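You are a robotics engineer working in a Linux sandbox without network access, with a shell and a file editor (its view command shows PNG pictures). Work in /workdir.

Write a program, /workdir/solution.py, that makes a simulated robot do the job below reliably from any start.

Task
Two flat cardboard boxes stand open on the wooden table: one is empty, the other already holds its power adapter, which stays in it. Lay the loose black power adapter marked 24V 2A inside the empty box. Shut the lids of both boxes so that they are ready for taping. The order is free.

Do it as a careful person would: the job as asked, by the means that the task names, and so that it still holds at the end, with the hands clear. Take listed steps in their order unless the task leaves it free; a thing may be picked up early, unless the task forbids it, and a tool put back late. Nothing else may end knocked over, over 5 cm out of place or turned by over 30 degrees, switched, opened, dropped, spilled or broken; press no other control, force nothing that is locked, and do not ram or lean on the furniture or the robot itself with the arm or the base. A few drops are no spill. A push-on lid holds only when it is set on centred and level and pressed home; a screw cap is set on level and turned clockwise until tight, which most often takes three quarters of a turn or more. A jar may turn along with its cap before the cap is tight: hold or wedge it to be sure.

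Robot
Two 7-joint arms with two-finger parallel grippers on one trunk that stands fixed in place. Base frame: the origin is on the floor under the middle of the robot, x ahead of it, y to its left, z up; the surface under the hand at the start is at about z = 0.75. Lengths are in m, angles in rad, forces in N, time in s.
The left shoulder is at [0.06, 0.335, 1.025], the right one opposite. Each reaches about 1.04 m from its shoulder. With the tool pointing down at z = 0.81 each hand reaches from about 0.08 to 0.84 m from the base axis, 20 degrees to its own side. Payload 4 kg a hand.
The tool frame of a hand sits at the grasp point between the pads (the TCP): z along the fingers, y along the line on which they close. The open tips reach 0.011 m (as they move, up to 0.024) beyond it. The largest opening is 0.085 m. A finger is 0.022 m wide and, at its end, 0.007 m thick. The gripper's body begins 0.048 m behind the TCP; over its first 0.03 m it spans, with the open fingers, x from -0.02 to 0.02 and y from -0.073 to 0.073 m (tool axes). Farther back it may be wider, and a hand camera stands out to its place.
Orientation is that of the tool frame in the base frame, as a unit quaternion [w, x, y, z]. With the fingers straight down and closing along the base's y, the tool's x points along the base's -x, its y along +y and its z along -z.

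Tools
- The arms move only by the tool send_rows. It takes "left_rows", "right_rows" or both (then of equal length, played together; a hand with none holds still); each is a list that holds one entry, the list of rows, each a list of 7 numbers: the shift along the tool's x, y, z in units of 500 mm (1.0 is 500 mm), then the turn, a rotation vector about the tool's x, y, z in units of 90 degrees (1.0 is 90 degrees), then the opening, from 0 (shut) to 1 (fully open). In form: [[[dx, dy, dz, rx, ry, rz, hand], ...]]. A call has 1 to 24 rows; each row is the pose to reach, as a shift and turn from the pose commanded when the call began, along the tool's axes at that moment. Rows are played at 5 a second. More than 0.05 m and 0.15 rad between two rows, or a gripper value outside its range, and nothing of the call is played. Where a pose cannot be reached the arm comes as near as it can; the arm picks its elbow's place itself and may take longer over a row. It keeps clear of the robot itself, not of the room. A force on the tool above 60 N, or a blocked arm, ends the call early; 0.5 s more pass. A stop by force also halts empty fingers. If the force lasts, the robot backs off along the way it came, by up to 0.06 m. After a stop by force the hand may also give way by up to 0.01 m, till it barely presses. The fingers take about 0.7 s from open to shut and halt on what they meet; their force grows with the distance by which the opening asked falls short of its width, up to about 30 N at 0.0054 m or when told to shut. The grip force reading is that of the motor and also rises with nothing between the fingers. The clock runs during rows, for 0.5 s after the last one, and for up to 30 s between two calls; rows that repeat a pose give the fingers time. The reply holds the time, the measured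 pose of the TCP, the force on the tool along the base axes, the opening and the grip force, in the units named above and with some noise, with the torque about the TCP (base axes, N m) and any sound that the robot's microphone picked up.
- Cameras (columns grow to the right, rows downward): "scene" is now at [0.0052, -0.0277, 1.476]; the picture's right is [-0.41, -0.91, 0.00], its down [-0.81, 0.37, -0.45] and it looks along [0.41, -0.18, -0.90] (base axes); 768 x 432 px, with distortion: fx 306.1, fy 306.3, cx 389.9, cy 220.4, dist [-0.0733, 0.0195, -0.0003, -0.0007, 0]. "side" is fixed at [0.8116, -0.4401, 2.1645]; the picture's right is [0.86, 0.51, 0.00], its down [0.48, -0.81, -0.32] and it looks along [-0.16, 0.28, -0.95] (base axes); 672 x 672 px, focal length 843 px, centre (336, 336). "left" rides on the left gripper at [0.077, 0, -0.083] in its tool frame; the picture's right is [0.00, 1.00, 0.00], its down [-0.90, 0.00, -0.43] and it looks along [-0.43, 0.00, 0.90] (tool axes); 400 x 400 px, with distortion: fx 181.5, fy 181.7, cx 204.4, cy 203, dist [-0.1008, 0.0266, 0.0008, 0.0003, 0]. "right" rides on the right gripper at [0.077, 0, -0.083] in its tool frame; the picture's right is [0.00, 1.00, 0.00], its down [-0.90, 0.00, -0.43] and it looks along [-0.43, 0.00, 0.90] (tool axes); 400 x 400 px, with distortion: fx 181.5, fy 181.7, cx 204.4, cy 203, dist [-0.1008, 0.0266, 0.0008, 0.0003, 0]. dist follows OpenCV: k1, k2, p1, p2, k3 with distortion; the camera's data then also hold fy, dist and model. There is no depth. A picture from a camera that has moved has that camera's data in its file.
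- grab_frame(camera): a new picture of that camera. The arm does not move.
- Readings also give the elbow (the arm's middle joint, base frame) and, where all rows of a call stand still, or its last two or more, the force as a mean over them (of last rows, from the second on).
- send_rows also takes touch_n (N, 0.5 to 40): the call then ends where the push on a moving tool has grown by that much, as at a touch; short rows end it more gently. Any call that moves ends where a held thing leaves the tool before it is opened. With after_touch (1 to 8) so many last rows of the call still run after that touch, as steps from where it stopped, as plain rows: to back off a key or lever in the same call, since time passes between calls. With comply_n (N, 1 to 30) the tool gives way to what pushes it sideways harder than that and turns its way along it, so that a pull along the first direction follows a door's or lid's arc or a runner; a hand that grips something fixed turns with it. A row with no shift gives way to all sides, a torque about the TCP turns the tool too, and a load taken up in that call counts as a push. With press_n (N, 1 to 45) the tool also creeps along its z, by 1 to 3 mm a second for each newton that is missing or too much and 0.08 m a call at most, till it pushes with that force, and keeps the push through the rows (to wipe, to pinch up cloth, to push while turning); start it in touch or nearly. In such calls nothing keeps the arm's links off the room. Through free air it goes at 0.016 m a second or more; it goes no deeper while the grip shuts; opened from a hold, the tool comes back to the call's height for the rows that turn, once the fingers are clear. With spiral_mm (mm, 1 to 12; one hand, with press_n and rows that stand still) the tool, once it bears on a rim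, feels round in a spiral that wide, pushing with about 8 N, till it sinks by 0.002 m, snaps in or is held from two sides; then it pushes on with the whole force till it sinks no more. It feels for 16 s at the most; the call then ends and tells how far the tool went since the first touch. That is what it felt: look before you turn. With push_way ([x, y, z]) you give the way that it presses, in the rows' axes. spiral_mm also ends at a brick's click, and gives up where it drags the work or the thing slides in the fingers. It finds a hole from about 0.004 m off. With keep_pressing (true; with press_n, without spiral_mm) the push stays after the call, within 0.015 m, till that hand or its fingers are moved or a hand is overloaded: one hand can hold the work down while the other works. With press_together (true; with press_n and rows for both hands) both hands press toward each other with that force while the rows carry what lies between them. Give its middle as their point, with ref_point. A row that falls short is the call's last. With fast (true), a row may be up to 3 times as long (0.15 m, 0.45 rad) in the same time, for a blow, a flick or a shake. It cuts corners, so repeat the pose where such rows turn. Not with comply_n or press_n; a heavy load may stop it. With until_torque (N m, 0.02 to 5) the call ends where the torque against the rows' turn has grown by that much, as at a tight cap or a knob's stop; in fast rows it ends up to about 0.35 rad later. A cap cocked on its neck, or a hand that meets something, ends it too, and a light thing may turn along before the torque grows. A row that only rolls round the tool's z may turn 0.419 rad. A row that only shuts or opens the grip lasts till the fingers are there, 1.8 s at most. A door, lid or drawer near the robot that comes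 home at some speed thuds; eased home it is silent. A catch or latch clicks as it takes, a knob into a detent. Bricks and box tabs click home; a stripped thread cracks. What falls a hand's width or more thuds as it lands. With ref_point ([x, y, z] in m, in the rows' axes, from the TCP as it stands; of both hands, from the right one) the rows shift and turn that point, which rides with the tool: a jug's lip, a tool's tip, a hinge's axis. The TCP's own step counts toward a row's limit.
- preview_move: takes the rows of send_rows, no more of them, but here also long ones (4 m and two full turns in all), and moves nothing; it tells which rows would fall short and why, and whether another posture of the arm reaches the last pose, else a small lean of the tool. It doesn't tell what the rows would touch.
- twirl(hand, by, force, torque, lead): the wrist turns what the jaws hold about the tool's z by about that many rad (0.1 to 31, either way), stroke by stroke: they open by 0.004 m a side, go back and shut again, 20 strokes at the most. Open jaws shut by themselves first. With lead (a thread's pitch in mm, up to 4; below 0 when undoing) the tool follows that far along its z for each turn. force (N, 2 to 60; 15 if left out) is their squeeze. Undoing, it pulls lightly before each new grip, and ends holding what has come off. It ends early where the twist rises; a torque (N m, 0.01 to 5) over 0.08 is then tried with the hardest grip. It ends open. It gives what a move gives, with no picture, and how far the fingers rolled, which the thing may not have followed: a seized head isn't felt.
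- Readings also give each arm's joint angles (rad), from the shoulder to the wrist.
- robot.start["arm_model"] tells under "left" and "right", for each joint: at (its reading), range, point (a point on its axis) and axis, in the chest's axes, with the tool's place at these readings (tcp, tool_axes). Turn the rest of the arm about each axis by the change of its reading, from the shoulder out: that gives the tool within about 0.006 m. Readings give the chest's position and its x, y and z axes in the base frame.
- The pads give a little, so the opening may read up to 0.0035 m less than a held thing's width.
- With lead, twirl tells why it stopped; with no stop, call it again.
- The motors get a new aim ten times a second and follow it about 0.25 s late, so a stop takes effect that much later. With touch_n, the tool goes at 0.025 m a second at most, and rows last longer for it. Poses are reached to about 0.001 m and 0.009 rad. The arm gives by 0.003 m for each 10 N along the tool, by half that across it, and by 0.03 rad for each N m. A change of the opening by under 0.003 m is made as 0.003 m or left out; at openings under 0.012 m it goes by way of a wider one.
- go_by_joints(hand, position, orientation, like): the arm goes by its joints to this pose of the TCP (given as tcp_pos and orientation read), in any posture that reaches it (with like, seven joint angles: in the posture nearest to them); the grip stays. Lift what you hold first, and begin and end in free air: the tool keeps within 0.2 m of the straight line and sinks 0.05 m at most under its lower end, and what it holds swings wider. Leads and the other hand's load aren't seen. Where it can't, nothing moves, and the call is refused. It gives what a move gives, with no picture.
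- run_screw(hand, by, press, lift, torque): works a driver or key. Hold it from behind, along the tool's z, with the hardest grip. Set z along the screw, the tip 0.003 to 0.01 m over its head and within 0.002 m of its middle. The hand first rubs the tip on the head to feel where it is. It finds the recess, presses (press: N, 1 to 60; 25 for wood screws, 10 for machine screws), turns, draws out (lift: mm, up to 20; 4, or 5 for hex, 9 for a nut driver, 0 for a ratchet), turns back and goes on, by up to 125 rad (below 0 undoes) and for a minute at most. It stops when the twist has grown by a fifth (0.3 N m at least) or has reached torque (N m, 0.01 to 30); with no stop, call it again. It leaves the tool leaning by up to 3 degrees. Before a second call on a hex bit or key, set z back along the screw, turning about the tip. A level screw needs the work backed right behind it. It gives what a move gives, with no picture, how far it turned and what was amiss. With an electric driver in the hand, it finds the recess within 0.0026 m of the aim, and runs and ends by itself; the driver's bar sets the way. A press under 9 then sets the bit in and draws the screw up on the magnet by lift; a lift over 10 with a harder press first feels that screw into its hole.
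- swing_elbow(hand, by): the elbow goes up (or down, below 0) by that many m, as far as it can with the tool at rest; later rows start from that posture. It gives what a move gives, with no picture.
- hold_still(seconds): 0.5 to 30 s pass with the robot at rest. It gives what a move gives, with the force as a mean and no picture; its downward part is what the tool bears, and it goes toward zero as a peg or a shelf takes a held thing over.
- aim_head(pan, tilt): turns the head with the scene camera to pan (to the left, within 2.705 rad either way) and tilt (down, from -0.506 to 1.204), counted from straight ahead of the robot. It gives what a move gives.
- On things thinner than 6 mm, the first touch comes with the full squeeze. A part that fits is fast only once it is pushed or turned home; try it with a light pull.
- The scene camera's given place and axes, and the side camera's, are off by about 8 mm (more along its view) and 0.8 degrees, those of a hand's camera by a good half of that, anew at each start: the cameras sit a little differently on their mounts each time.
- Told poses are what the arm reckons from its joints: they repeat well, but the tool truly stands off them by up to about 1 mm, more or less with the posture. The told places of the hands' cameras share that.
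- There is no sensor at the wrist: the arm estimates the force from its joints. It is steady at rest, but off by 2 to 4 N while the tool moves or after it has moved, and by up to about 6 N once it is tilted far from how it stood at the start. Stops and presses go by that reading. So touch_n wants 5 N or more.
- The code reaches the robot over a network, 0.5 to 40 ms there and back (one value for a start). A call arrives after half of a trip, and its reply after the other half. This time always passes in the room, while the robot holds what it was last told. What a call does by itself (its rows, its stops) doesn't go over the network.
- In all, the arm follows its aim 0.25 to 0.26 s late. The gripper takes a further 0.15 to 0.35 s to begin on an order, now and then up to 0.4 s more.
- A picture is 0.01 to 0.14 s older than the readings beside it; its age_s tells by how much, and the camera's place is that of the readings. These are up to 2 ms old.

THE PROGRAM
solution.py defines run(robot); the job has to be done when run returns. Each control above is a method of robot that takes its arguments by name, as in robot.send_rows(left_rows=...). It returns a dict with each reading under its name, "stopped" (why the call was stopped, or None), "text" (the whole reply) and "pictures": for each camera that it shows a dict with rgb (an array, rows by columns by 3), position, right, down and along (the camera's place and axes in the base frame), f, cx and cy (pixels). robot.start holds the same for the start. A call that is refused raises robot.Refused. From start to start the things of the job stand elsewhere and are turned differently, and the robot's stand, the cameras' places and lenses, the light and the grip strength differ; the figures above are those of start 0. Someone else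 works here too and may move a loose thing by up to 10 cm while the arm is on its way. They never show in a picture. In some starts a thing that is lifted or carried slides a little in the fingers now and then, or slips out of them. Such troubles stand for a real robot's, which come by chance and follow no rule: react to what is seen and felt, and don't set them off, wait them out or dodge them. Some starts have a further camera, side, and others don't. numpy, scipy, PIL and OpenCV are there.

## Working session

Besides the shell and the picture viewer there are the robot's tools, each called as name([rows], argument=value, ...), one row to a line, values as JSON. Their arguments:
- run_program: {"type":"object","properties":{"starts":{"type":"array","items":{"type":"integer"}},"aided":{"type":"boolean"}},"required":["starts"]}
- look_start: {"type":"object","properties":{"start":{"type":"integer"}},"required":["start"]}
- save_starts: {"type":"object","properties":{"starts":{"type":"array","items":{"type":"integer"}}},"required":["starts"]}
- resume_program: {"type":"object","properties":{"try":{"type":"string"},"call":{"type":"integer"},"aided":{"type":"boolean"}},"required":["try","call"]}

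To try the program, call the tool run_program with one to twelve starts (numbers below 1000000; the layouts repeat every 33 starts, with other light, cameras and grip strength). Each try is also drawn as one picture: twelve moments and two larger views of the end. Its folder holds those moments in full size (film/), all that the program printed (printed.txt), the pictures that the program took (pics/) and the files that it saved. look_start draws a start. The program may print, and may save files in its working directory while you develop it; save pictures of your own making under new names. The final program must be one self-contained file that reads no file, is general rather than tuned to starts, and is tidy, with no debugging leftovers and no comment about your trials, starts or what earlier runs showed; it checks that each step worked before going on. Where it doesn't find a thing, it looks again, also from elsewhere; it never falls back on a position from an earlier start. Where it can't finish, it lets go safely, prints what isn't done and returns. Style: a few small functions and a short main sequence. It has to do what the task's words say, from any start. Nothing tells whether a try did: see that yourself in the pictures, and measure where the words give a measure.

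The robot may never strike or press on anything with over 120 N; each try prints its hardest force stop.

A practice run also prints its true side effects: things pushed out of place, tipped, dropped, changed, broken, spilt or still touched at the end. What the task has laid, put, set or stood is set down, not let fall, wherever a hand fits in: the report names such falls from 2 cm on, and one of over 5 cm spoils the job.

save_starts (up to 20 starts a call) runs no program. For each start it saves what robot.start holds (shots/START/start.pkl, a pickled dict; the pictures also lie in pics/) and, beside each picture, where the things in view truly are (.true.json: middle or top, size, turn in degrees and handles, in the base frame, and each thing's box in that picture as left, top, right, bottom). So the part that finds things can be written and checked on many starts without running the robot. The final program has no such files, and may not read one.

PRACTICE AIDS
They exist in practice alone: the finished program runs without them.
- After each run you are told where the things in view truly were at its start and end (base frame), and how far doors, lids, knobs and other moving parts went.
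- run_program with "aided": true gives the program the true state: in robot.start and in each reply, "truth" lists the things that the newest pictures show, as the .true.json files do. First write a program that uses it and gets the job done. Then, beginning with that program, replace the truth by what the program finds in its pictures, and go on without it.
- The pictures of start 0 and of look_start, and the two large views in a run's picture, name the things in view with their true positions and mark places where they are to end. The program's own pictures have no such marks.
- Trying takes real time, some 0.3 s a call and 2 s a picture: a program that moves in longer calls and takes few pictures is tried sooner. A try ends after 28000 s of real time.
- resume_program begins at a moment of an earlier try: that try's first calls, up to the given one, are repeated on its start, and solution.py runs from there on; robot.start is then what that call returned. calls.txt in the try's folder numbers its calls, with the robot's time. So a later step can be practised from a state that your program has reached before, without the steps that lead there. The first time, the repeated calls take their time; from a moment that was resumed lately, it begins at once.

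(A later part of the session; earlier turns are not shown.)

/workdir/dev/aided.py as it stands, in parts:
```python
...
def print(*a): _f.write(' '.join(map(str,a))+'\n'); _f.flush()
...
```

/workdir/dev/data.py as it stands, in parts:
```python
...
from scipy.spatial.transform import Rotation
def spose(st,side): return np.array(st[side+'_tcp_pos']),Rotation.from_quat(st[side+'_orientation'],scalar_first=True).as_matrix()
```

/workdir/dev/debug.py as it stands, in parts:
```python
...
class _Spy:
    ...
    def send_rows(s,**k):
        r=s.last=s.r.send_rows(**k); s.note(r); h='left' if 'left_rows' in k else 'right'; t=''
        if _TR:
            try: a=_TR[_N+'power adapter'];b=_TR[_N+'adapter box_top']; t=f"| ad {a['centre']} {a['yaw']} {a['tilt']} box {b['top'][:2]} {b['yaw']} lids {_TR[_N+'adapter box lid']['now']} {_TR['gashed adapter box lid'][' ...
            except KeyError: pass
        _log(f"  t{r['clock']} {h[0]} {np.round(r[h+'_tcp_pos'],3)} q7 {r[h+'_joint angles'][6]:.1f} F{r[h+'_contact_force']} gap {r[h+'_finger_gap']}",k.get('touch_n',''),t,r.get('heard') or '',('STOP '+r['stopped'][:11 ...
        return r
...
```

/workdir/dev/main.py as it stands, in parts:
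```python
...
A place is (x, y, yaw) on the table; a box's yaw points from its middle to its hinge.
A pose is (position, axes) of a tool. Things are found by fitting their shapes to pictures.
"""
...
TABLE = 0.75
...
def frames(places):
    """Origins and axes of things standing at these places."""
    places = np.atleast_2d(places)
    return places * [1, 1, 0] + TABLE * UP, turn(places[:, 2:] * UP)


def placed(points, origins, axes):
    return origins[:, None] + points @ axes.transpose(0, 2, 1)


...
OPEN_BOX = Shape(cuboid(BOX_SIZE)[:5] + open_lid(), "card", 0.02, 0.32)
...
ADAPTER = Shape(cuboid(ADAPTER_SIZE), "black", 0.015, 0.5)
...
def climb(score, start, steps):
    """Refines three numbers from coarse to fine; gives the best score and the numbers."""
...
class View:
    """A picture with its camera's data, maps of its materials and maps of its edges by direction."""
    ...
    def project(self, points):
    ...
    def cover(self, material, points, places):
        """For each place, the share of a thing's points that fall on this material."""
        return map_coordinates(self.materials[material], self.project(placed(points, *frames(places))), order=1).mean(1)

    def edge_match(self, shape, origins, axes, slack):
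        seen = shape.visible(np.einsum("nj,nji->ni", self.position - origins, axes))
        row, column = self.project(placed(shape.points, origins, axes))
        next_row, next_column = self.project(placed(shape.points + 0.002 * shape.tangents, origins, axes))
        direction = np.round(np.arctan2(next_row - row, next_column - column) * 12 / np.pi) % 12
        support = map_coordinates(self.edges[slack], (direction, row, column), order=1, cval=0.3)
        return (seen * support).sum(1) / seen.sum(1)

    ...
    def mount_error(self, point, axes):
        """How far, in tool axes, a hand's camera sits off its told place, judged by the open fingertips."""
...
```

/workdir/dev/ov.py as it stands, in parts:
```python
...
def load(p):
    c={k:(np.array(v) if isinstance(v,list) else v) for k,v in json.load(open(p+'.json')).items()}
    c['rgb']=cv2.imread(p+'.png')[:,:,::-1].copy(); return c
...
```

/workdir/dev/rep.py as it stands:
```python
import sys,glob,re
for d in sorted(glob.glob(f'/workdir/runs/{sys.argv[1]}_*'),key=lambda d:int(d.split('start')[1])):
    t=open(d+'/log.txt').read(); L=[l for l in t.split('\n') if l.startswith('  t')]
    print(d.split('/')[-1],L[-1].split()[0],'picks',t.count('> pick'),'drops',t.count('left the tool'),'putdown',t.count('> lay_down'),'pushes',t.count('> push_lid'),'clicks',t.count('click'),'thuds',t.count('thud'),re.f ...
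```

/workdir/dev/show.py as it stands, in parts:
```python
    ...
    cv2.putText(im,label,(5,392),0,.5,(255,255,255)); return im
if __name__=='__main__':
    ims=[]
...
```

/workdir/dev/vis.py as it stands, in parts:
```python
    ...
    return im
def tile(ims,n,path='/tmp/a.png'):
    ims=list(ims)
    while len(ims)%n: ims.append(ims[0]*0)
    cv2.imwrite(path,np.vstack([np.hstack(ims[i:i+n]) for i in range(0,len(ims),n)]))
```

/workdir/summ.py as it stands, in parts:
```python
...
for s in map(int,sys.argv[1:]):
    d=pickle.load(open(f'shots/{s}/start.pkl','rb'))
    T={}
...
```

save_starts(starts=[165,166,167,168,169,170,171,172,173,174,175,176,177,178,179,180,181,182,183,184])

```text
shots/165: start.pkl, pics/000_scene.true.json, pics/000_right.true.json, pics/000_left.true.json, pics/000_side.true.json
shots/166: start.pkl, pics/000_scene.true.json, pics/000_right.true.json, pics/000_left.true.json, pics/000_side.true.json
shots/167: start.pkl, pics/000_scene.true.json, pics/000_right.true.json, pics/000_left.true.json, pics/000_side.true.json
shots/168: start.pkl, pics/000_scene.true.json, pics/000_right.true.json, pics/000_left.true.json, pics/000_side.true.json
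shots/169: start.pkl, pics/000_scene.true.json, pics/000_right.true.json, pics/000_left.true.json, pics/000_side.true.json
shots/170: start.pkl, pics/000_scene.true.json, pics/000_right.true.json, pics/000_left.true.json, pics/000_side.true.json
shots/171: start.pkl, pics/000_scene.true.json, pics/000_right.true.json, pics/000_left.true.json, pics/000_side.true.json
shots/172: start.pkl, pics/000_scene.true.json, pics/000_right.true.json, pics/000_left.true.json, pics/000_side.true.json
shots/173: start.pkl, pics/000_scene.true.json, pics/000_right.true.json, pics/000_left.true.json, pics/000_side.true.json
shots/174: start.pkl, pics/000_scene.true.json, pics/000_right.true.json, pics/000_left.true.json, pics/000_side.true.json
shots/175: start.pkl, pics/000_scene.true.json, pics/000_right.true.json, pics/000_left.true.json, pics/000_side.true.json
shots/176: start.pkl, pics/000_scene.true.json, pics/000_right.true.json, pics/000_left.true.json, pics/000_side.true.json
shots/177: start.pkl, pics/000_scene.true.json, pics/000_right.true.json, pics/000_left.true.json, pics/000_side.true.json
shots/178: start.pkl, pics/000_scene.true.json, pics/000_right.true.json, pics/000_left.true.json, pics/000_side.true.json
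shots/179: start.pkl, pics/000_scene.true.json, pics/000_right.true.json, pics/000_left.true.json, pics/000_side.true.json
shots/180: start.pkl, pics/000_scene.true.json, pics/000_right.true.json, pics/000_left.true.json, pics/000_side.true.json
shots/181: start.pkl, pics/000_scene.true.json, pics/000_right.true.json, pics/000_left.true.json, pics/000_side.true.json
shots/182: start.pkl, pics/000_scene.true.json, pics/000_right.true.json, pics/000_left.true.json, pics/000_side.true.json
shots/183: start.pkl, pics/000_scene.true.json, pics/000_right.true.json, pics/000_left.true.json, pics/000_side.true.json
shots/184: start.pkl, pics/000_scene.true.json, pics/000_right.true.json, pics/000_left.true.json, pics/000_side.true.json
```

save_starts(starts=[198,199,200,201,202,203,204,205,206,207,208,209,210,211,212,213,214,215,216,217])

```text
shots/198: start.pkl, pics/000_scene.true.json, pics/000_right.true.json, pics/000_left.true.json, pics/000_side.true.json
shots/199: start.pkl, pics/000_scene.true.json, pics/000_right.true.json, pics/000_left.true.json, pics/000_side.true.json
shots/200: start.pkl, pics/000_scene.true.json, pics/000_right.true.json, pics/000_left.true.json, pics/000_side.true.json
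shots/201: start.pkl, pics/000_scene.true.json, pics/000_right.true.json, pics/000_left.true.json, pics/000_side.true.json
shots/202: start.pkl, pics/000_scene.true.json, pics/000_right.true.json, pics/000_left.true.json, pics/000_side.true.json
shots/203: start.pkl, pics/000_scene.true.json, pics/000_right.true.json, pics/000_left.true.json, pics/000_side.true.json
shots/204: start.pkl, pics/000_scene.true.json, pics/000_right.true.json, pics/000_left.true.json, pics/000_side.true.json
shots/205: start.pkl, pics/000_scene.true.json, pics/000_right.true.json, pics/000_left.true.json, pics/000_side.true.json
shots/206: start.pkl, pics/000_scene.true.json, pics/000_right.true.json, pics/000_left.true.json, pics/000_side.true.json
shots/207: start.pkl, pics/000_scene.true.json, pics/000_right.true.json, pics/000_left.true.json, pics/000_side.true.json
shots/208: start.pkl, pics/000_scene.true.json, pics/000_right.true.json, pics/000_left.true.json, pics/000_side.true.json
shots/209: start.pkl, pics/000_scene.true.json, pics/000_right.true.json, pics/000_left.true.json, pics/000_side.true.json
shots/210: start.pkl, pics/000_scene.true.json, pics/000_right.true.json, pics/000_left.true.json, pics/000_side.true.json
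shots/211: start.pkl, pics/000_scene.true.json, pics/000_right.true.json, pics/000_left.true.json, pics/000_side.true.json
shots/212: start.pkl, pics/000_scene.true.json, pics/000_right.true.json, pics/000_left.true.json, pics/000_side.true.json
shots/213: start.pkl, pics/000_scene.true.json, pics/000_right.true.json, pics/000_left.true.json, pics/000_side.true.json
shots/214: start.pkl, pics/000_scene.true.json, pics/000_right.true.json, pics/000_left.true.json, pics/000_side.true.json
shots/215: start.pkl, pics/000_scene.true.json, pics/000_right.true.json, pics/000_left.true.json, pics/000_side.true.json
shots/216: start.pkl, pics/000_scene.true.json, pics/000_right.true.json, pics/000_left.true.json, pics/000_side.true.json
shots/217: start.pkl, pics/000_scene.true.json, pics/000_right.true.json, pics/000_left.true.json, pics/000_side.true.json
```

save_starts(starts=[231,232,233,234,235,236,237,238,239,240,241,242,243,244,245,246,247,248,249,250])

```text
shots/231: start.pkl, pics/000_scene.true.json, pics/000_right.true.json, pics/000_left.true.json, pics/000_side.true.json
shots/232: start.pkl, pics/000_scene.true.json, pics/000_right.true.json, pics/000_left.true.json, pics/000_side.true.json
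shots/233: start.pkl, pics/000_scene.true.json, pics/000_right.true.json, pics/000_left.true.json, pics/000_side.true.json
shots/234: start.pkl, pics/000_scene.true.json, pics/000_right.true.json, pics/000_left.true.json, pics/000_side.true.json
shots/235: start.pkl, pics/000_scene.true.json, pics/000_right.true.json, pics/000_left.true.json, pics/000_side.true.json
shots/236: start.pkl, pics/000_scene.true.json, pics/000_right.true.json, pics/000_left.true.json, pics/000_side.true.json
shots/237: start.pkl, pics/000_scene.true.json, pics/000_right.true.json, pics/000_left.true.json, pics/000_side.true.json
shots/238: start.pkl, pics/000_scene.true.json, pics/000_right.true.json, pics/000_left.true.json, pics/000_side.true.json
shots/239: start.pkl, pics/000_scene.true.json, pics/000_right.true.json, pics/000_left.true.json, pics/000_side.true.json
shots/240: start.pkl, pics/000_scene.true.json, pics/000_right.true.json, pics/000_left.true.json, pics/000_side.true.json
shots/241: start.pkl, pics/000_scene.true.json, pics/000_right.true.json, pics/000_left.true.json, pics/000_side.true.json
shots/242: start.pkl, pics/000_scene.true.json, pics/000_right.true.json, pics/000_left.true.json, pics/000_side.true.json
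shots/243: start.pkl, pics/000_scene.true.json, pics/000_right.true.json, pics/000_left.true.json, pics/000_side.true.json
shots/244: start.pkl, pics/000_scene.true.json, pics/000_right.true.json, pics/000_left.true.json, pics/000_side.true.json
shots/245: start.pkl, pics/000_scene.true.json, pics/000_right.true.json, pics/000_left.true.json, pics/000_side.true.json
shots/246: start.pkl, pics/000_scene.true.json, pics/000_right.true.json, pics/000_left.true.json, pics/000_side.true.json
shots/247: start.pkl, pics/000_scene.true.json, pics/000_right.true.json, pics/000_left.true.json, pics/000_side.true.json
shots/248: start.pkl, pics/000_scene.true.json, pics/000_right.true.json, pics/000_left.true.json, pics/000_side.true.json
shots/249: start.pkl, pics/000_scene.true.json, pics/000_right.true.json, pics/000_left.true.json, pics/000_side.true.json
shots/250: start.pkl, pics/000_scene.true.json, pics/000_right.true.json, pics/000_left.true.json, pics/000_side.true.json
```

save_starts(starts=[264,265,266,267,268,269,270,271,272,273,274,275,276,277,278,279,280,281,282,283])

```text
shots/264: start.pkl, pics/000_scene.true.json, pics/000_right.true.json, pics/000_left.true.json, pics/000_side.true.json
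shots/265: start.pkl, pics/000_scene.true.json, pics/000_right.true.json, pics/000_left.true.json, pics/000_side.true.json
shots/266: start.pkl, pics/000_scene.true.json, pics/000_right.true.json, pics/000_left.true.json, pics/000_side.true.json
shots/267: start.pkl, pics/000_scene.true.json, pics/000_right.true.json, pics/000_left.true.json, pics/000_side.true.json
shots/268: start.pkl, pics/000_scene.true.json, pics/000_right.true.json, pics/000_left.true.json, pics/000_side.true.json
shots/269: start.pkl, pics/000_scene.true.json, pics/000_right.true.json, pics/000_left.true.json, pics/000_side.true.json
shots/270: start.pkl, pics/000_scene.true.json, pics/000_right.true.json, pics/000_left.true.json, pics/000_side.true.json
shots/271: start.pkl, pics/000_scene.true.json, pics/000_right.true.json, pics/000_left.true.json, pics/000_side.true.json
shots/272: start.pkl, pics/000_scene.true.json, pics/000_right.true.json, pics/000_left.true.json, pics/000_side.true.json
shots/273: start.pkl, pics/000_scene.true.json, pics/000_right.true.json, pics/000_left.true.json, pics/000_side.true.json
shots/274: start.pkl, pics/000_scene.true.json, pics/000_right.true.json, pics/000_left.true.json, pics/000_side.true.json
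shots/275: start.pkl, pics/000_scene.true.json, pics/000_right.true.json, pics/000_left.true.json, pics/000_side.true.json
shots/276: start.pkl, pics/000_scene.true.json, pics/000_right.true.json, pics/000_left.true.json, pics/000_side.true.json
shots/277: start.pkl, pics/000_scene.true.json, pics/000_right.true.json, pics/000_left.true.json, pics/000_side.true.json
shots/278: start.pkl, pics/000_scene.true.json, pics/000_right.true.json, pics/000_left.true.json, pics/000_side.true.json
shots/279: start.pkl, pics/000_scene.true.json, pics/000_right.true.json, pics/000_left.true.json, pics/000_side.true.json
shots/280: start.pkl, pics/000_scene.true.json, pics/000_right.true.json, pics/000_left.true.json, pics/000_side.true.json
shots/281: start.pkl, pics/000_scene.true.json, pics/000_right.true.json, pics/000_left.true.json, pics/000_side.true.json
shots/282: start.pkl, pics/000_scene.true.json, pics/000_right.true.json, pics/000_left.true.json, pics/000_side.true.json
shots/283: start.pkl, pics/000_scene.true.json, pics/000_right.true.json, pics/000_left.true.json, pics/000_side.true.json
```

```bash
cd /workdir && ls shots | wc -l; nproc; python -c "
import json; t=json.load(open('shots/99/pics/000_right.true.json')); print(str(t)[:900])"
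```

```text
140
2
{'time_s': 0.0, 'things': [{'name': 'twenty-four volt two amp power adapter', 'centre': [0.583, -0.389, 0.765], 'size': [0.118, 0.052, 0.031], 'yaw': 65.0, 'tilt': 0, 'foot_top_z': [0.75, 0.781], 'box': [105, 190, 151, 223]}, {'name': 'twenty-four volt two amp adapter box', 'top': [0.464, -0.025, 0.753], 'size': [0.104, 0.182], 'yaw': -70.0}, {'name': 'twenty-four volt two amp adapter box lid', 'centre': [0.485, -0.082, 0.857], 'handles': [[0.487, -0.086, 0.908]], 'moves': 'turns', 'axis': [0.94, 0.35, 0.0], 'pivot': [0.483, -0.077, 0.798], 'now': 95.0, 'shut_open': [0.0, 170.0], 'box': [229, 138, 264, 235]}, {'name': 'gashed adapter box lid', 'centre': [0.883, 0.085, 0.857], 'handles': [[0.883, 0.08, 0.908]], 'moves': 'turns', 'axis': [1.0, -0.04, 0.0], 'pivot': [0.883, 0.089, 0.798], 'now': 95.0, 'shut_open': [0.0, 170.0], 'box': [272, 289, 288, 323]}, {'name': 'twenty-four volt two am
```

```bash
cd /workdir && cat > dev/screen.py <<'E'
import sys; sys.path.insert(0,'dev')
from main import *
import pickle,json,os
from multiprocessing import Pool
N='twenty-four volt two amp '
def one(s):
    st=pickle.load(open(f'shots/{s}/start.pkl','rb')); T={}
    for c in st['pictures']:
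        for t in json.load(open(f'shots/{s}/pics/000_{c}.true.json'))['things']: T[t['name']+('_top' if 'top' in t else '')]=t
    a=T[N+'power adapter']; a=np.r_[a['centre'][:2],np.radians(a['yaw'])]; b=T[N+'adapter box_top']; b=np.r_[b['top'][:2],np.radians(b['yaw'])]
    out=[]
    for c in ('left','right','scene'):
        pic=st['pictures'][c]; v=View(pic); r=dict(s=s,c=c)
        rgb=cv2.GaussianBlur(pic['rgb'].astype(np.float32),(0,0),0.9)+4; red=np.log(rgb[...,0]/rgb[...,2]); w=red-np.percentile(red,10); light=rgb[...,0]/np.percentile(rgb[...,0],70)
        def smp(m,P):
            x=map_coordinates(m,v.project(P),order=1,cval=np.nan); return np.nanmedian(x) if np.isfinite(x).mean()>0.9 else np.nan
        if c!='scene':
            p=np.array(st[c+'_tcp_pos']); R=Rotation.from_quat(np.roll(st[c+'_orientation'],-1)).as_matrix(); e=v.mount_error(p,R); v.position+=R@e; r['mount']=np.linalg.norm(e)
        top=placed(np.array([[x,y,0.031] for x in np.linspace(-.05,.05,11) for y in (-.015,0,.015)]),*frames(a))[0]
        r['ad_w']=smp(w,top); r['ad_l']=smp(light,top); r['card']=smp(w,placed(OPEN_BOX.skin,*frames(b))[0])
        r['wood']=smp(w,np.array([[x,y,TABLE] for x in np.linspace(.45,.75,9) for y in np.linspace(-.15,.15,9)])); r['bright']=np.percentile(rgb[...,0],70)
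        for k,sh,pl in (('ad',ADAPTER,a),('box',OPEN_BOX,b)):
            if np.isfinite(smp(w,placed(sh.points,*frames(pl))[0])):
                r[k]=climb(lambda P,sl:v.edge_match(sh,*frames(P),sl)+v.cover(sh.material,sh.skin,P)-1,pl,[.006,.006,.03])[0]
        out.append(r)
    return out
if __name__=='__main__':
    with Pool(2) as p: R=sum(p.map(one,sorted(map(int,os.listdir('shots')))),[])
    for grp in (('left','right'),('scene',)):
        for k in ('mount','ad_w','ad_l','card','wood','bright','ad','box'):
            X=sorted((round(float(r[k]),3),r['s'],r['c'][0]) for r in R if r['c'] in grp and np.isfinite(r.get(k,np.nan)))
            if X: print(grp[0],k,len(X),'med',X[len(X)//2][0],'lo',*['%s/%d%s'%x for x in X[:5]],'hi',*['%s/%d%s'%x for x in X[-5:]])
E
OMP_NUM_THREADS=1 python dev/screen.py 2>&1 | grep -v Warn
```

```text
left mount 280 med 0.006 lo 0.001/13l 0.001/149l 0.002/19l 0.002/115l 0.002/116l hi 0.014/9r 0.014/143r 0.014/269r 0.015/139l 0.017/101r
left ad_w 248 med 0.004 lo -0.106/105r -0.097/237r -0.086/138l -0.079/211l -0.069/139l hi 0.169/203l 0.18/3l 0.193/141l 0.215/242l 0.354/5l
left ad_l 248 med 0.272 lo 0.141/183r 0.174/249l 0.18/117l 0.183/138l 0.195/108r hi 0.425/113r 0.438/141l 0.448/217r 0.456/233r 0.48/200r
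left card 252 med 0.699 lo 0.305/181l 0.348/148l 0.532/265l 0.557/175l 0.56/12l hi 0.909/118r 0.919/250r 0.936/240r 0.981/203r 1.008/184r
left wood 258 med 1.567 lo 0.601/282l 0.607/210l 0.639/202l 0.641/177l 0.644/103l hi 1.75/240r 1.753/168l 1.755/240l 1.761/3r 1.837/3l
left bright 280 med 108.942 lo 74.029/212r 75.255/217r 81.429/18r 81.89/4r 82.48/117r hi 144.957/141r 146.454/235r 146.612/211l 152.252/115l 163.228/3r
left ad 243 med 0.617 lo 0.008/205l 0.103/18r 0.186/150l 0.189/117r 0.206/233r hi 0.791/171r 0.792/269r 0.838/105r 0.85/237r 0.855/138r
left box 251 med 0.463 lo 0.075/148l 0.121/181l 0.193/3r 0.197/168r 0.222/208r hi 0.63/174l 0.631/5r 0.633/266l 0.645/207l 0.65/108l
scene ad_w 140 med 0.004 lo -0.061/173s -0.059/264s -0.055/6s -0.055/151s -0.054/8s hi 0.807/198s 0.891/279s 1.086/134s 1.127/278s 1.366/114s
scene ad_l 140 med 0.274 lo 0.204/184s 0.212/244s 0.212/268s 0.217/137s 0.222/118s hi 0.47/0s 0.496/102s 0.659/134s 0.67/278s 0.677/114s
scene card 140 med 0.701 lo 0.594/235s 0.597/231s 0.603/109s 0.608/165s 0.617/111s hi 0.927/134s 0.945/167s 0.952/16s 0.955/141s 1.039/115s
scene wood 140 med 1.564 lo 0.672/243s 0.867/210s 1.298/111s 1.313/112s 1.365/144s hi 1.677/134s 1.689/240s 1.714/110s 1.714/141s 1.73/3s
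scene bright 140 med 104.259 lo 73.629/110s 80.923/4s 84.498/264s 87.629/7s 88.185/136s hi 132.396/210s 132.881/115s 140.353/14s 141.228/209s 242.876/239s
scene ad 140 med 0.644 lo 0.403/141s 0.487/134s 0.498/2s 0.51/233s 0.547/102s hi 0.737/107s 0.738/105s 0.741/272s 0.742/111s 0.744/237s
scene box 140 med 0.526 lo 0.337/179s 0.374/114s 0.383/3s 0.397/239s 0.405/216s hi 0.599/151s 0.599/171s 0.6/137s 0.609/184s 0.642/16s
```

```bash
cd /workdir && cat > /tmp/m.py <<'E'
import sys; sys.path.insert(0,'dev')
from main import *
import pickle
ims=[]
for t in sys.argv[1:]:
    c=dict(l='left',r='right',s='scene')[t[-1]]; pic=pickle.load(open(f'shots/{t[:-1]}/start.pkl','rb'))['pictures'][c]
    im=cv2.resize(pic['rgb'][:,:,::-1],(300,300),interpolation=cv2.INTER_AREA); cv2.putText(im,t,(5,20),0,0.7,(0,255,0),2); ims.append(im)
cv2.imwrite('/tmp/a.png',np.vstack([np.hstack(ims[i:i+4]) for i in range(0,len(ims),4)]))
E
python /tmp/m.py 239s 3r 184r 203r 212r 217r 233r 200r 141l 18r 205l 148l
```

```text
(no output)
```

View /tmp/a.png

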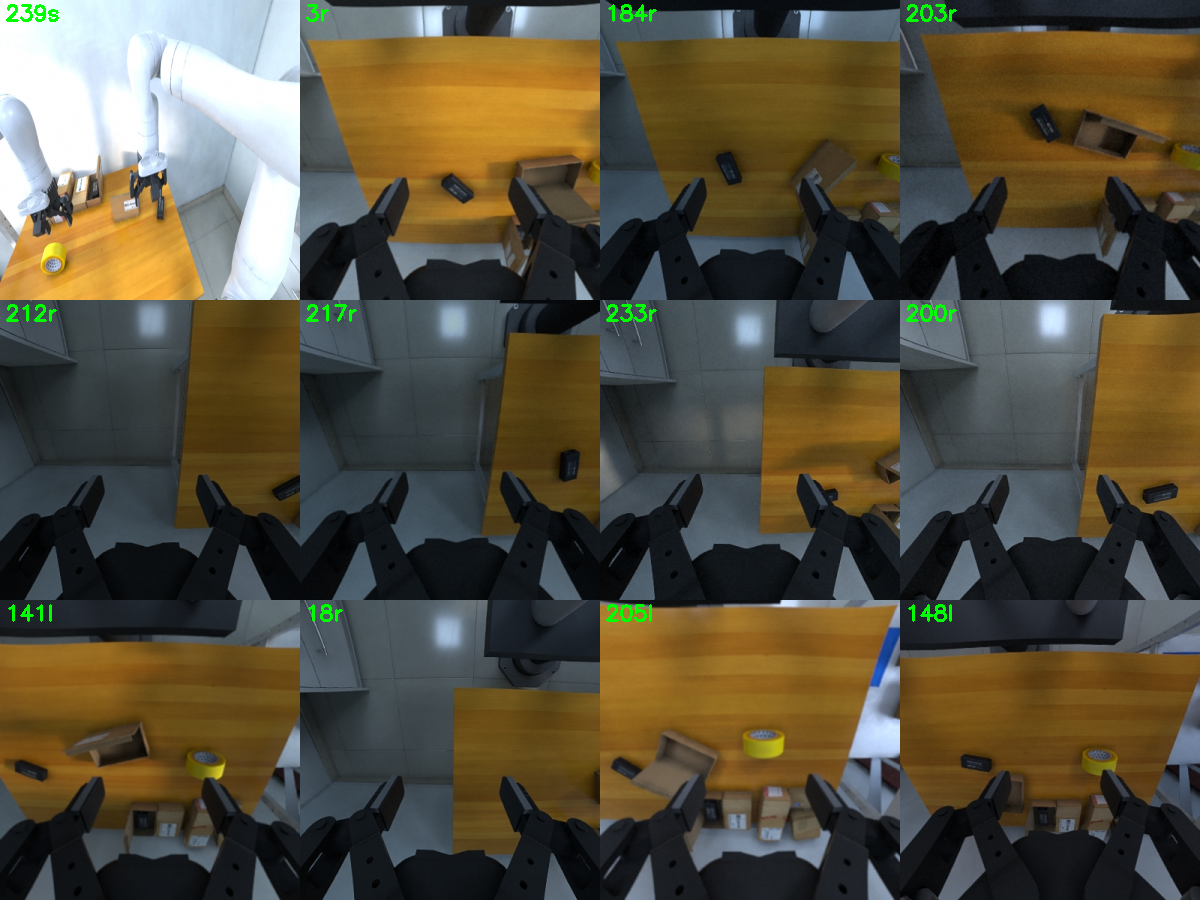

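run_program(starts=[184,203,240,3,168,239,141,208,101,139,250,115], aided=true)

```text
start 184: the program ran to its end; ended at 139 s after 54 calls; force stops 0; side effects: none; picture: runs/024_start184/film.png
truly, at the start (base frame, m): twenty-four volt two amp power adapter middle [0.629, -0.169, 0.765], turned -163.0 degrees; twenty-four volt two amp adapter box top [0.632, 0.151, 0.753], turned -123.0 degrees; twenty-four volt two amp adapter box lid middle [0.599, 0.1, 0.857], turned to 95.0 degrees (shut 0.0, open 170.0); gashed adapter box lid middle [0.933, 0.135, 0.857], turned to 95.0 degrees (shut 0.0, open 170.0); packing tape roll middle [0.6, 0.411, 0.81], turned -89.0 degrees; twenty-four volt two amp adapter box middle [0.632, 0.151, 0.774], turned -123.0 degrees
truly, at the end (base frame, m): twenty-four volt two amp power adapter middle [0.634, 0.154, 0.768], turned 147.0 degrees; twenty-four volt two amp adapter box top [0.632, 0.151, 0.753], turned -123.0 degrees; twenty-four volt two amp adapter box lid middle [0.634, 0.154, 0.798], turned to -0.0 degrees (shut 0.0, open 170.0); gashed adapter box lid middle [0.936, 0.199, 0.798], turned to -0.0 degrees (shut 0.0, open 170.0); packing tape roll middle [0.6, 0.411, 0.81], turned -89.0 degrees
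truly, parts that move: twenty-four volt two amp adapter box lid turns from 0 (shut) to 170 (open) degrees: 95 at the start, -0 to 95 on the way, -0 at the end; gashed adapter box lid turns from 0 (shut) to 170 (open) degrees: 95 at the start, -0 to 95 on the way, -0 at the end; flat adapter box lid turns from 0 (shut) to 170 (open) degrees: -0 at the start, -0 to -0 on the way, -0 at the end; long box lid turns from 0 (shut) to 170 (open) degrees: -0 at the start, -0 to -0 on the way, -0 at the end; small carton back long flap turns from 0 (shut) to 170 (open) degrees: 0 at the start, 0 to 0 on the way, 0 at the end; small flat box lid turns from 0 (shut) to 170 (open) degrees: -0 at the start, -0 to -0 on the way, -0 at the end; small carton front long flap turns from 0 (shut) to 170 (open) degrees: -0 at the start, -0 to -0 on the way, -0 at the end

start 203: the program ran to its end; ended at 134 s after 54 calls; force stops 0; side effects: none; picture: runs/024_start203/film.png
truly, at the start (base frame, m): twenty-four volt two amp power adapter middle [0.455, -0.204, 0.765], turned -151.0 degrees; twenty-four volt two amp adapter box top [0.49, -0.007, 0.753], turned 164.0 degrees; twenty-four volt two amp adapter box lid middle [0.432, 0.01, 0.857], turned to 95.0 degrees (shut 0.0, open 170.0); gashed adapter box lid middle [0.883, 0.035, 0.857], turned to 95.0 degrees (shut 0.0, open 170.0); packing tape roll middle [0.549, 0.311, 0.81], turned -89.0 degrees; twenty-four volt two amp adapter box middle [0.49, -0.007, 0.774], turned 164.0 degrees
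truly, at the end (base frame, m): twenty-four volt two amp power adapter middle [0.492, -0.007, 0.768], turned -106.0 degrees; twenty-four volt two amp adapter box top [0.491, -0.007, 0.753], turned 164.0 degrees; twenty-four volt two amp adapter box lid middle [0.494, -0.008, 0.798], turned to -0.0 degrees (shut 0.0, open 170.0); gashed adapter box lid middle [0.886, 0.099, 0.798], turned to -0.0 degrees (shut 0.0, open 170.0); free end of the full spare tape roll middle [0.374, 0.74, 0.984], turned to 0.0 degrees (shut -10.0, open 178.0); packing tape roll middle [0.549, 0.311, 0.81], turned -89.0 degrees; full spare tape roll middle [0.36, 0.8, 0.984], turned -90.0 degrees
truly, parts that move: twenty-four volt two amp adapter box lid turns from 0 (shut) to 170 (open) degrees: 95 at the start, -0 to 95 on the way, -0 at the end; gashed adapter box lid turns from 0 (shut) to 170 (open) degrees: 95 at the start, -0 to 95 on the way, -0 at the end; free end of the full spare tape roll turns from -10 (shut) to 178 (open) degrees: 0 at the start, 0 to 0 on the way, 0 at the end; flat adapter box lid turns from 0 (shut) to 170 (open) degrees: -0 at the start, -0 to -0 on the way, -0 at the end; long box lid turns from 0 (shut) to 170 (open) degrees: -0 at the start, -0 to -0 on the way, -0 at the end; small carton back long flap turns from 0 (shut) to 170 (open) degrees: 0 at the start, 0 to 0 on the way, 0 at the end; small flat box lid turns from 0 (shut) to 170 (open) degrees: -0 at the start, -0 to -0 on the way, -0 at the end; small carton front long flap turns from 0 (shut) to 170 (open) degrees: -0 at the start, -0 to -0 on the way, -0 at the end

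start 240: the program ran to its end; ended at 135 s after 54 calls; force stops 0; side effects: none; picture: runs/024_start240/film.png
truly, at the start (base frame, m): twenty-four volt two amp power adapter middle [0.619, -0.262, 0.765], turned -114.0 degrees; twenty-four volt two amp adapter box top [0.502, 0.117, 0.753], turned -165.0 degrees; twenty-four volt two amp adapter box lid middle [0.444, 0.102, 0.857], turned to 95.0 degrees (shut 0.0, open 170.0); gashed adapter box lid middle [0.883, 0.135, 0.857], turned to 95.0 degrees (shut 0.0, open 170.0); twenty-four volt two amp adapter box middle [0.502, 0.117, 0.774], turned -165.0 degrees; packing tape roll middle [0.55, 0.411, 0.81], turned -89.0 degrees
truly, at the end (base frame, m): twenty-four volt two amp power adapter middle [0.506, 0.119, 0.768], turned -76.0 degrees; twenty-four volt two amp adapter box top [0.503, 0.118, 0.753], turned -165.0 degrees; twenty-four volt two amp adapter box lid middle [0.507, 0.119, 0.798], turned to -0.0 degrees (shut 0.0, open 170.0); gashed adapter box lid middle [0.886, 0.199, 0.798], turned to -0.0 degrees (shut 0.0, open 170.0); packing tape roll middle [0.55, 0.411, 0.81], turned -89.0 degrees
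truly, parts that move: twenty-four volt two amp adapter box lid turns from 0 (shut) to 170 (open) degrees: 95 at the start, -0 to 95 on the way, -0 at the end; gashed adapter box lid turns from 0 (shut) to 170 (open) degrees: 95 at the start, -0 to 95 on the way, -0 at the end; flat adapter box lid turns from 0 (shut) to 170 (open) degrees: -0 at the start, -0 to -0 on the way, -0 at the end; long box lid turns from 0 (shut) to 170 (open) degrees: -0 at the start, -0 to -0 on the way, -0 at the end; small carton back long flap turns from 0 (shut) to 170 (open) degrees: 0 at the start, 0 to 0 on the way, 0 at the end; small flat box lid turns from 0 (shut) to 170 (open) degrees: -0 at the start, -0 to -0 on the way, -0 at the end; small carton front long flap turns from 0 (shut) to 170 (open) degrees: -0 at the start, -0 to -0 on the way, -0 at the end

start 3: the program ran to its end; ended at 204 s after 80 calls; force stops 0; side effects: none; picture: runs/024_start3/film.png
truly, at the start (base frame, m): twenty-four volt two amp power adapter middle [0.682, -0.132, 0.765], turned 42.0 degrees; twenty-four volt two amp adapter box top [0.623, 0.161, 0.753], turned 7.0 degrees; twenty-four volt two amp adapter box lid middle [0.683, 0.169, 0.857], turned to 95.0 degrees (shut 0.0, open 170.0); gashed adapter box lid middle [0.933, 0.085, 0.857], turned to 95.0 degrees (shut 0.0, open 170.0); packing tape roll middle [0.599, 0.361, 0.81], turned -89.0 degrees; twenty-four volt two amp adapter box middle [0.623, 0.161, 0.774], turned 7.0 degrees
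truly, at the end (base frame, m): twenty-four volt two amp power adapter middle [0.621, 0.163, 0.768], turned 98.0 degrees; twenty-four volt two amp adapter box top [0.623, 0.161, 0.753], turned 7.0 degrees; twenty-four volt two amp adapter box lid middle [0.619, 0.16, 0.798], turned to -0.0 degrees (shut 0.0, open 170.0); gashed adapter box lid middle [0.936, 0.149, 0.798], turned to -0.0 degrees (shut 0.0, open 170.0); packing tape roll middle [0.599, 0.361, 0.81], turned -89.0 degrees; free end of the full spare tape roll middle [0.424, 0.79, 0.984], turned to 0.0 degrees (shut -10.0, open 178.0)
truly, parts that move: twenty-four volt two amp adapter box lid turns from 0 (shut) to 170 (open) degrees: 95 at the start, -0 to 95 on the way, -0 at the end; gashed adapter box lid turns from 0 (shut) to 170 (open) degrees: 95 at the start, -0 to 95 on the way, -0 at the end; free end of the full spare tape roll turns from -10 (shut) to 178 (open) degrees: 0 at the start, 0 to 0 on the way, 0 at the end; flat adapter box lid turns from 0 (shut) to 170 (open) degrees: -0 at the start, -0 to -0 on the way, -0 at the end; long box lid turns from 0 (shut) to 170 (open) degrees: -0 at the start, -0 to -0 on the way, -0 at the end; small flat box lid turns from 0 (shut) to 170 (open) degrees: -0 at the start, -0 to -0 on the way, -0 at the end; small carton back long flap turns from 0 (shut) to 170 (open) degrees: 0 at the start, 0 to 0 on the way, 0 at the end; small carton front long flap turns from 0 (shut) to 170 (open) degrees: -0 at the start, -0 to -0 on the way, -0 at the end

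start 168: the program ran to its end; ended at 232 s after 96 calls; force stops 0; side effects: none; picture: runs/024_start168/film.png
truly, at the start (base frame, m): twenty-four volt two amp power adapter middle [0.682, -0.132, 0.765], turned 42.0 degrees; twenty-four volt two amp adapter box top [0.623, 0.161, 0.753], turned 7.0 degrees; twenty-four volt two amp adapter box lid middle [0.683, 0.169, 0.857], turned to 95.0 degrees (shut 0.0, open 170.0); gashed adapter box lid middle [0.933, 0.085, 0.857], turned to 95.0 degrees (shut 0.0, open 170.0); packing tape roll middle [0.6, 0.361, 0.81], turned -89.0 degrees; twenty-four volt two amp adapter box middle [0.623, 0.161, 0.774], turned 7.0 degrees
truly, at the end (base frame, m): twenty-four volt two amp power adapter middle [0.618, 0.163, 0.768], turned 98.0 degrees; twenty-four volt two amp adapter box top [0.623, 0.161, 0.753], turned 7.0 degrees; twenty-four volt two amp adapter box lid middle [0.619, 0.16, 0.798], turned to -0.0 degrees (shut 0.0, open 170.0); gashed adapter box lid middle [0.936, 0.149, 0.798], turned to -0.0 degrees (shut 0.0, open 170.0); packing tape roll middle [0.6, 0.361, 0.81], turned -89.0 degrees
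truly, parts that move: twenty-four volt two amp adapter box lid turns from 0 (shut) to 170 (open) degrees: 95 at the start, -0 to 95 on the way, -0 at the end; gashed adapter box lid turns from 0 (shut) to 170 (open) degrees: 95 at the start, -0 to 95 on the way, -0 at the end; free end of the full spare tape roll turns from -10 (shut) to 178 (open) degrees: 0 at the start, 0 to 0 on the way, 0 at the end; flat adapter box lid turns from 0 (shut) to 170 (open) degrees: -0 at the start, -0 to -0 on the way, -0 at the end; long box lid turns from 0 (shut) to 170 (open) degrees: -0 at the start, -0 to -0 on the way, -0 at the end; small flat box lid turns from 0 (shut) to 170 (open) degrees: -0 at the start, -0 to -0 on the way, -0 at the end; small carton left end flap turns from 0 (shut) to 170 (open) degrees: 0 at the start, 0 to 0 on the way, 0 at the end; small carton back long flap turns from 0 (shut) to 170 (open) degrees: 0 at the start, 0 to 0 on the way, 0 at the end

start 239: the program ran to its end; ended at 147 s after 55 calls; force stops 0; side effects: none; picture: runs/024_start239/film.png
truly, at the start (base frame, m): twenty-four volt two amp power adapter middle [0.611, -0.274, 0.765], turned 155.0 degrees; twenty-four volt two amp adapter box top [0.694, -0.007, 0.753], turned 174.0 degrees; twenty-four volt two amp adapter box lid middle [0.634, -0.001, 0.857], turned to 95.0 degrees (shut 0.0, open 170.0); gashed adapter box lid middle [0.883, 0.185, 0.857], turned to 95.0 degrees (shut 0.0, open 170.0); packing tape roll middle [0.55, 0.461, 0.81], turned -89.0 degrees
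truly, at the end (base frame, m): twenty-four volt two amp power adapter middle [0.698, -0.004, 0.768], turned -96.0 degrees; twenty-four volt two amp adapter box top [0.696, -0.007, 0.753], turned 174.0 degrees; twenty-four volt two amp adapter box lid middle [0.699, -0.007, 0.798], turned to -0.0 degrees (shut 0.0, open 170.0); gashed adapter box lid middle [0.886, 0.249, 0.798], turned to -0.0 degrees (shut 0.0, open 170.0); packing tape roll middle [0.55, 0.461, 0.81], turned -89.0 degrees
truly, parts that move: twenty-four volt two amp adapter box lid turns from 0 (shut) to 170 (open) degrees: 95 at the start, -0 to 95 on the way, -0 at the end; gashed adapter box lid turns from 0 (shut) to 170 (open) degrees: 95 at the start, -0 to 95 on the way, -0 at the end; flat adapter box lid turns from 0 (shut) to 170 (open) degrees: -0 at the start, -0 to -0 on the way, -0 at the end; long box lid turns from 0 (shut) to 170 (open) degrees: -0 at the start, -0 to -0 on the way, -0 at the end; small carton back long flap turns from 0 (shut) to 170 (open) degrees: 0 at the start, 0 to 0 on the way, 0 at the end; small flat box lid turns from 0 (shut) to 170 (open) degrees: -0 at the start, -0 to -0 on the way, -0 at the end; small carton front long flap turns from 0 (shut) to 170 (open) degrees: -0 at the start, -0 to -0 on the way, -0 at the end

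start 141: the program ran to its end; ended at 135 s after 54 calls; force stops 0; side effects: none; picture: runs/024_start141/film.png
truly, at the start (base frame, m): twenty-four volt two amp power adapter middle [0.619, -0.262, 0.765], turned -114.0 degrees; twenty-four volt two amp adapter box top [0.502, 0.117, 0.753], turned -165.0 degrees; twenty-four volt two amp adapter box lid middle [0.444, 0.102, 0.857], turned to 95.0 degrees (shut 0.0, open 170.0); gashed adapter box lid middle [0.883, 0.135, 0.857], turned to 95.0 degrees (shut 0.0, open 170.0); twenty-four volt two amp adapter box middle [0.502, 0.117, 0.774], turned -165.0 degrees; packing tape roll middle [0.549, 0.411, 0.81], turned -89.0 degrees
truly, at the end (base frame, m): twenty-four volt two amp power adapter middle [0.505, 0.118, 0.768], turned -76.0 degrees; twenty-four volt two amp adapter box top [0.503, 0.118, 0.753], turned -165.0 degrees; twenty-four volt two amp adapter box lid middle [0.507, 0.119, 0.798], turned to -0.0 degrees (shut 0.0, open 170.0); gashed adapter box lid middle [0.886, 0.199, 0.798], turned to -0.0 degrees (shut 0.0, open 170.0); packing tape roll middle [0.549, 0.411, 0.81], turned -89.0 degrees
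truly, parts that move: twenty-four volt two amp adapter box lid turns from 0 (shut) to 170 (open) degrees: 95 at the start, -0 to 95 on the way, -0 at the end; gashed adapter box lid turns from 0 (shut) to 170 (open) degrees: 95 at the start, -0 to 95 on the way, -0 at the end; flat adapter box lid turns from 0 (shut) to 170 (open) degrees: -0 at the start, -0 to -0 on the way, -0 at the end; long box lid turns from 0 (shut) to 170 (open) degrees: -0 at the start, -0 to -0 on the way, -0 at the end; small carton back long flap turns from 0 (shut) to 170 (open) degrees: 0 at the start, 0 to 0 on the way, 0 at the end; small flat box lid turns from 0 (shut) to 170 (open) degrees: -0 at the start, -0 to -0 on the way, -0 at the end; small carton front long flap turns from 0 (shut) to 170 (open) degrees: -0 at the start, -0 to -0 on the way, -0 at the end

start 208: the program ran to its end; ended at 163 s after 64 calls; force stops 0; side effects: none; picture: runs/024_start208/film.png
truly, at the start (base frame, m): twenty-four volt two amp power adapter middle [0.658, -0.211, 0.765], turned 144.0 degrees; twenty-four volt two amp adapter box top [0.661, 0.017, 0.753], turned 82.0 degrees; twenty-four volt two amp adapter box lid middle [0.67, 0.077, 0.857], turned to 95.0 degrees (shut 0.0, open 170.0); gashed adapter box lid middle [0.883, 0.035, 0.857], turned to 95.0 degrees (shut 0.0, open 170.0); packing tape roll middle [0.55, 0.311, 0.81], turned -89.0 degrees
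truly, at the end (base frame, m): twenty-four volt two amp power adapter middle [0.659, 0.015, 0.768], turned 171.0 degrees; twenty-four volt two amp adapter box top [0.662, 0.016, 0.753], turned 82.0 degrees; twenty-four volt two amp adapter box lid middle [0.661, 0.013, 0.798], turned to -0.0 degrees (shut 0.0, open 170.0); gashed adapter box lid middle [0.886, 0.099, 0.798], turned to -0.0 degrees (shut 0.0, open 170.0); packing tape roll middle [0.55, 0.311, 0.81], turned -89.0 degrees
truly, parts that move: twenty-four volt two amp adapter box lid turns from 0 (shut) to 170 (open) degrees: 95 at the start, -0 to 95 on the way, -0 at the end; gashed adapter box lid turns from 0 (shut) to 170 (open) degrees: 95 at the start, -0 to 95 on the way, -0 at the end; flat adapter box lid turns from 0 (shut) to 170 (open) degrees: -0 at the start, -0 to -0 on the way, -0 at the end; long box lid turns from 0 (shut) to 170 (open) degrees: -0 at the start, -0 to -0 on the way, -0 at the end; small flat box lid turns from 0 (shut) to 170 (open) degrees: -0 at the start, -0 to -0 on the way, -0 at the end; small carton back long flap turns from 0 (shut) to 170 (open) degrees: 0 at the start, 0 to 0 on the way, 0 at the end; small carton front long flap turns from 0 (shut) to 170 (open) degrees: -0 at the start, -0 to -0 on the way, -0 at the end

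start 101: the program ran to its end; ended at 145 s after 56 calls; force stops 0; side effects: none; picture: runs/024_start101/film.png
truly, at the start (base frame, m): twenty-four volt two amp power adapter middle [0.712, -0.207, 0.765], turned -76.0 degrees; twenty-four volt two amp adapter box top [0.524, 0.1, 0.753], turned -143.0 degrees; twenty-four volt two amp adapter box lid middle [0.476, 0.064, 0.857], turned to 95.0 degrees (shut 0.0, open 170.0); gashed adapter box lid middle [0.883, 0.085, 0.857], turned to 95.0 degrees (shut 0.0, open 170.0); packing tape roll middle [0.55, 0.361, 0.81], turned -89.0 degrees; twenty-four volt two amp adapter box middle [0.524, 0.1, 0.774], turned -143.0 degrees
truly, at the end (base frame, m): twenty-four volt two amp power adapter middle [0.525, 0.105, 0.768], turned 127.0 degrees; twenty-four volt two amp adapter box top [0.525, 0.101, 0.753], turned -143.0 degrees; twenty-four volt two amp adapter box lid middle [0.528, 0.103, 0.798], turned to -0.0 degrees (shut 0.0, open 170.0); gashed adapter box lid middle [0.886, 0.149, 0.798], turned to -0.0 degrees (shut 0.0, open 170.0); packing tape roll middle [0.55, 0.361, 0.81], turned -89.0 degrees
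truly, parts that move: twenty-four volt two amp adapter box lid turns from 0 (shut) to 170 (open) degrees: 95 at the start, -0 to 95 on the way, -0 at the end; gashed adapter box lid turns from 0 (shut) to 170 (open) degrees: 95 at the start, -0 to 95 on the way, -0 at the end; flat adapter box lid turns from 0 (shut) to 170 (open) degrees: -0 at the start, -0 to -0 on the way, -0 at the end; long box lid turns from 0 (shut) to 170 (open) degrees: -0 at the start, -0 to -0 on the way, -0 at the end; small carton left end flap turns from 0 (shut) to 170 (open) degrees: 0 at the start, 0 to 0 on the way, 0 at the end; small flat box lid turns from 0 (shut) to 170 (open) degrees: -0 at the start, -0 to -0 on the way, -0 at the end; small carton back long flap turns from 0 (shut) to 170 (open) degrees: 0 at the start, 0 to 0 on the way, 0 at the end; small carton front long flap turns from 0 (shut) to 170 (open) degrees: -0 at the start, -0 to -0 on the way, -0 at the end

start 139: the program ran to its end; ended at 256 s after 104 calls; force stops 0; side effects: none; picture: runs/024_start139/film.png
truly, at the start (base frame, m): twenty-four volt two amp power adapter middle [0.681, -0.117, 0.765], turned 49.0 degrees; twenty-four volt two amp adapter box top [0.617, 0.147, 0.753], turned -29.0 degrees; twenty-four volt two amp adapter box lid middle [0.67, 0.118, 0.857], turned to 95.0 degrees (shut 0.0, open 170.0); gashed adapter box lid middle [0.883, 0.135, 0.857], turned to 95.0 degrees (shut 0.0, open 170.0); packing tape roll middle [0.55, 0.411, 0.81], turned -89.0 degrees; twenty-four volt two amp adapter box middle [0.617, 0.147, 0.774], turned -29.0 degrees
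truly, at the end (base frame, m): twenty-four volt two amp power adapter middle [0.614, 0.148, 0.768], turned 62.0 degrees; twenty-four volt two amp adapter box top [0.617, 0.147, 0.753], turned -29.0 degrees; twenty-four volt two amp adapter box lid middle [0.614, 0.149, 0.798], turned to -0.0 degrees (shut 0.0, open 170.0); gashed adapter box lid middle [0.886, 0.199, 0.798], turned to -0.0 degrees (shut 0.0, open 170.0); packing tape roll middle [0.55, 0.411, 0.81], turned -89.0 degrees
truly, parts that move: twenty-four volt two amp adapter box lid turns from 0 (shut) to 170 (open) degrees: 95 at the start, -0 to 95 on the way, -0 at the end; gashed adapter box lid turns from 0 (shut) to 170 (open) degrees: 95 at the start, -0 to 95 on the way, -0 at the end; flat adapter box lid turns from 0 (shut) to 170 (open) degrees: -0 at the start, -0 to -0 on the way, -0 at the end; long box lid turns from 0 (shut) to 170 (open) degrees: -0 at the start, -0 to -0 on the way, -0 at the end; small carton back long flap turns from 0 (shut) to 170 (open) degrees: 0 at the start, 0 to 0 on the way, 0 at the end; small flat box lid turns from 0 (shut) to 170 (open) degrees: -0 at the start, -0 to -0 on the way, -0 at the end; small carton front long flap turns from 0 (shut) to 170 (open) degrees: -0 at the start, -0 to -0 on the way, -0 at the end

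start 250: the program ran to its end; ended at 137 s after 54 calls; force stops 0; side effects: none; picture: runs/024_start250/film.png
truly, at the start (base frame, m): twenty-four volt two amp power adapter middle [0.629, -0.169, 0.765], turned -163.0 degrees; twenty-four volt two amp adapter box top [0.632, 0.151, 0.753], turned -123.0 degrees; twenty-four volt two amp adapter box lid middle [0.599, 0.1, 0.857], turned to 95.0 degrees (shut 0.0, open 170.0); gashed adapter box lid middle [0.933, 0.135, 0.857], turned to 95.0 degrees (shut 0.0, open 170.0); packing tape roll middle [0.599, 0.411, 0.81], turned -89.0 degrees; twenty-four volt two amp adapter box middle [0.632, 0.151, 0.774], turned -123.0 degrees
truly, at the end (base frame, m): twenty-four volt two amp power adapter middle [0.634, 0.158, 0.768], turned 147.0 degrees; twenty-four volt two amp adapter box top [0.632, 0.151, 0.753], turned -123.0 degrees; twenty-four volt two amp adapter box lid middle [0.634, 0.154, 0.798], turned to -0.0 degrees (shut 0.0, open 170.0); gashed adapter box lid middle [0.936, 0.199, 0.798], turned to -0.0 degrees (shut 0.0, open 170.0); packing tape roll middle [0.599, 0.411, 0.81], turned -89.0 degrees
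truly, parts that move: twenty-four volt two amp adapter box lid turns from 0 (shut) to 170 (open) degrees: 95 at the start, -0 to 95 on the way, -0 at the end; gashed adapter box lid turns from 0 (shut) to 170 (open) degrees: 95 at the start, -0 to 95 on the way, -0 at the end; flat adapter box lid turns from 0 (shut) to 170 (open) degrees: -0 at the start, -0 to -0 on the way, -0 at the end; long box lid turns from 0 (shut) to 170 (open) degrees: -0 at the start, -0 to -0 on the way, -0 at the end; small flat box lid turns from 0 (shut) to 170 (open) degrees: -0 at the start, -0 to -0 on the way, -0 at the end; small carton back long flap turns from 0 (shut) to 170 (open) degrees: 0 at the start, 0 to 0 on the way, 0 at the end; small carton front long flap turns from 0 (shut) to 170 (open) degrees: -0 at the start, -0 to -0 on the way, -0 at the end

start 115: the program ran to its end; ended at 169 s after 66 calls; force stops 0; side effects: none; picture: runs/024_start115/film.png
truly, at the start (base frame, m): twenty-four volt two amp power adapter middle [0.58, -0.071, 0.765], turned 78.0 degrees; twenty-four volt two amp adapter box top [0.737, 0.051, 0.753], turned -97.0 degrees; twenty-four volt two amp adapter box lid middle [0.729, -0.009, 0.857], turned to 95.0 degrees (shut 0.0, open 170.0); gashed adapter box lid middle [0.883, 0.135, 0.857], turned to 95.0 degrees (shut 0.0, open 170.0); packing tape roll middle [0.55, 0.411, 0.81], turned -89.0 degrees
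truly, at the end (base frame, m): twenty-four volt two amp power adapter middle [0.738, 0.054, 0.768], turned 172.0 degrees; twenty-four volt two amp adapter box top [0.737, 0.051, 0.753], turned -97.0 degrees; twenty-four volt two amp adapter box lid middle [0.738, 0.055, 0.798], turned to -0.0 degrees (shut 0.0, open 170.0); gashed adapter box lid middle [0.886, 0.199, 0.798], turned to -0.0 degrees (shut 0.0, open 170.0); packing tape roll middle [0.55, 0.411, 0.81], turned -89.0 degrees
truly, parts that move: twenty-four volt two amp adapter box lid turns from 0 (shut) to 170 (open) degrees: 95 at the start, -0 to 95 on the way, -0 at the end; gashed adapter box lid turns from 0 (shut) to 170 (open) degrees: 95 at the start, -0 to 95 on the way, -0 at the end; flat adapter box lid turns from 0 (shut) to 170 (open) degrees: -0 at the start, -0 to -0 on the way, -0 at the end; long box lid turns from 0 (shut) to 170 (open) degrees: -0 at the start, -0 to -0 on the way, -0 at the end; small carton back long flap turns from 0 (shut) to 170 (open) degrees: 0 at the start, 0 to 0 on the way, 0 at the end; small flat box lid turns from 0 (shut) to 170 (open) degrees: -0 at the start, -0 to -0 on the way, -0 at the end; small carton front long flap turns from 0 (shut) to 170 (open) degrees: -0 at the start, -0 to -0 on the way, -0 at the end
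```

```bash
cd /workdir && python dev/rep.py 018 | cut -c1-110
```

```text
(no output)
```

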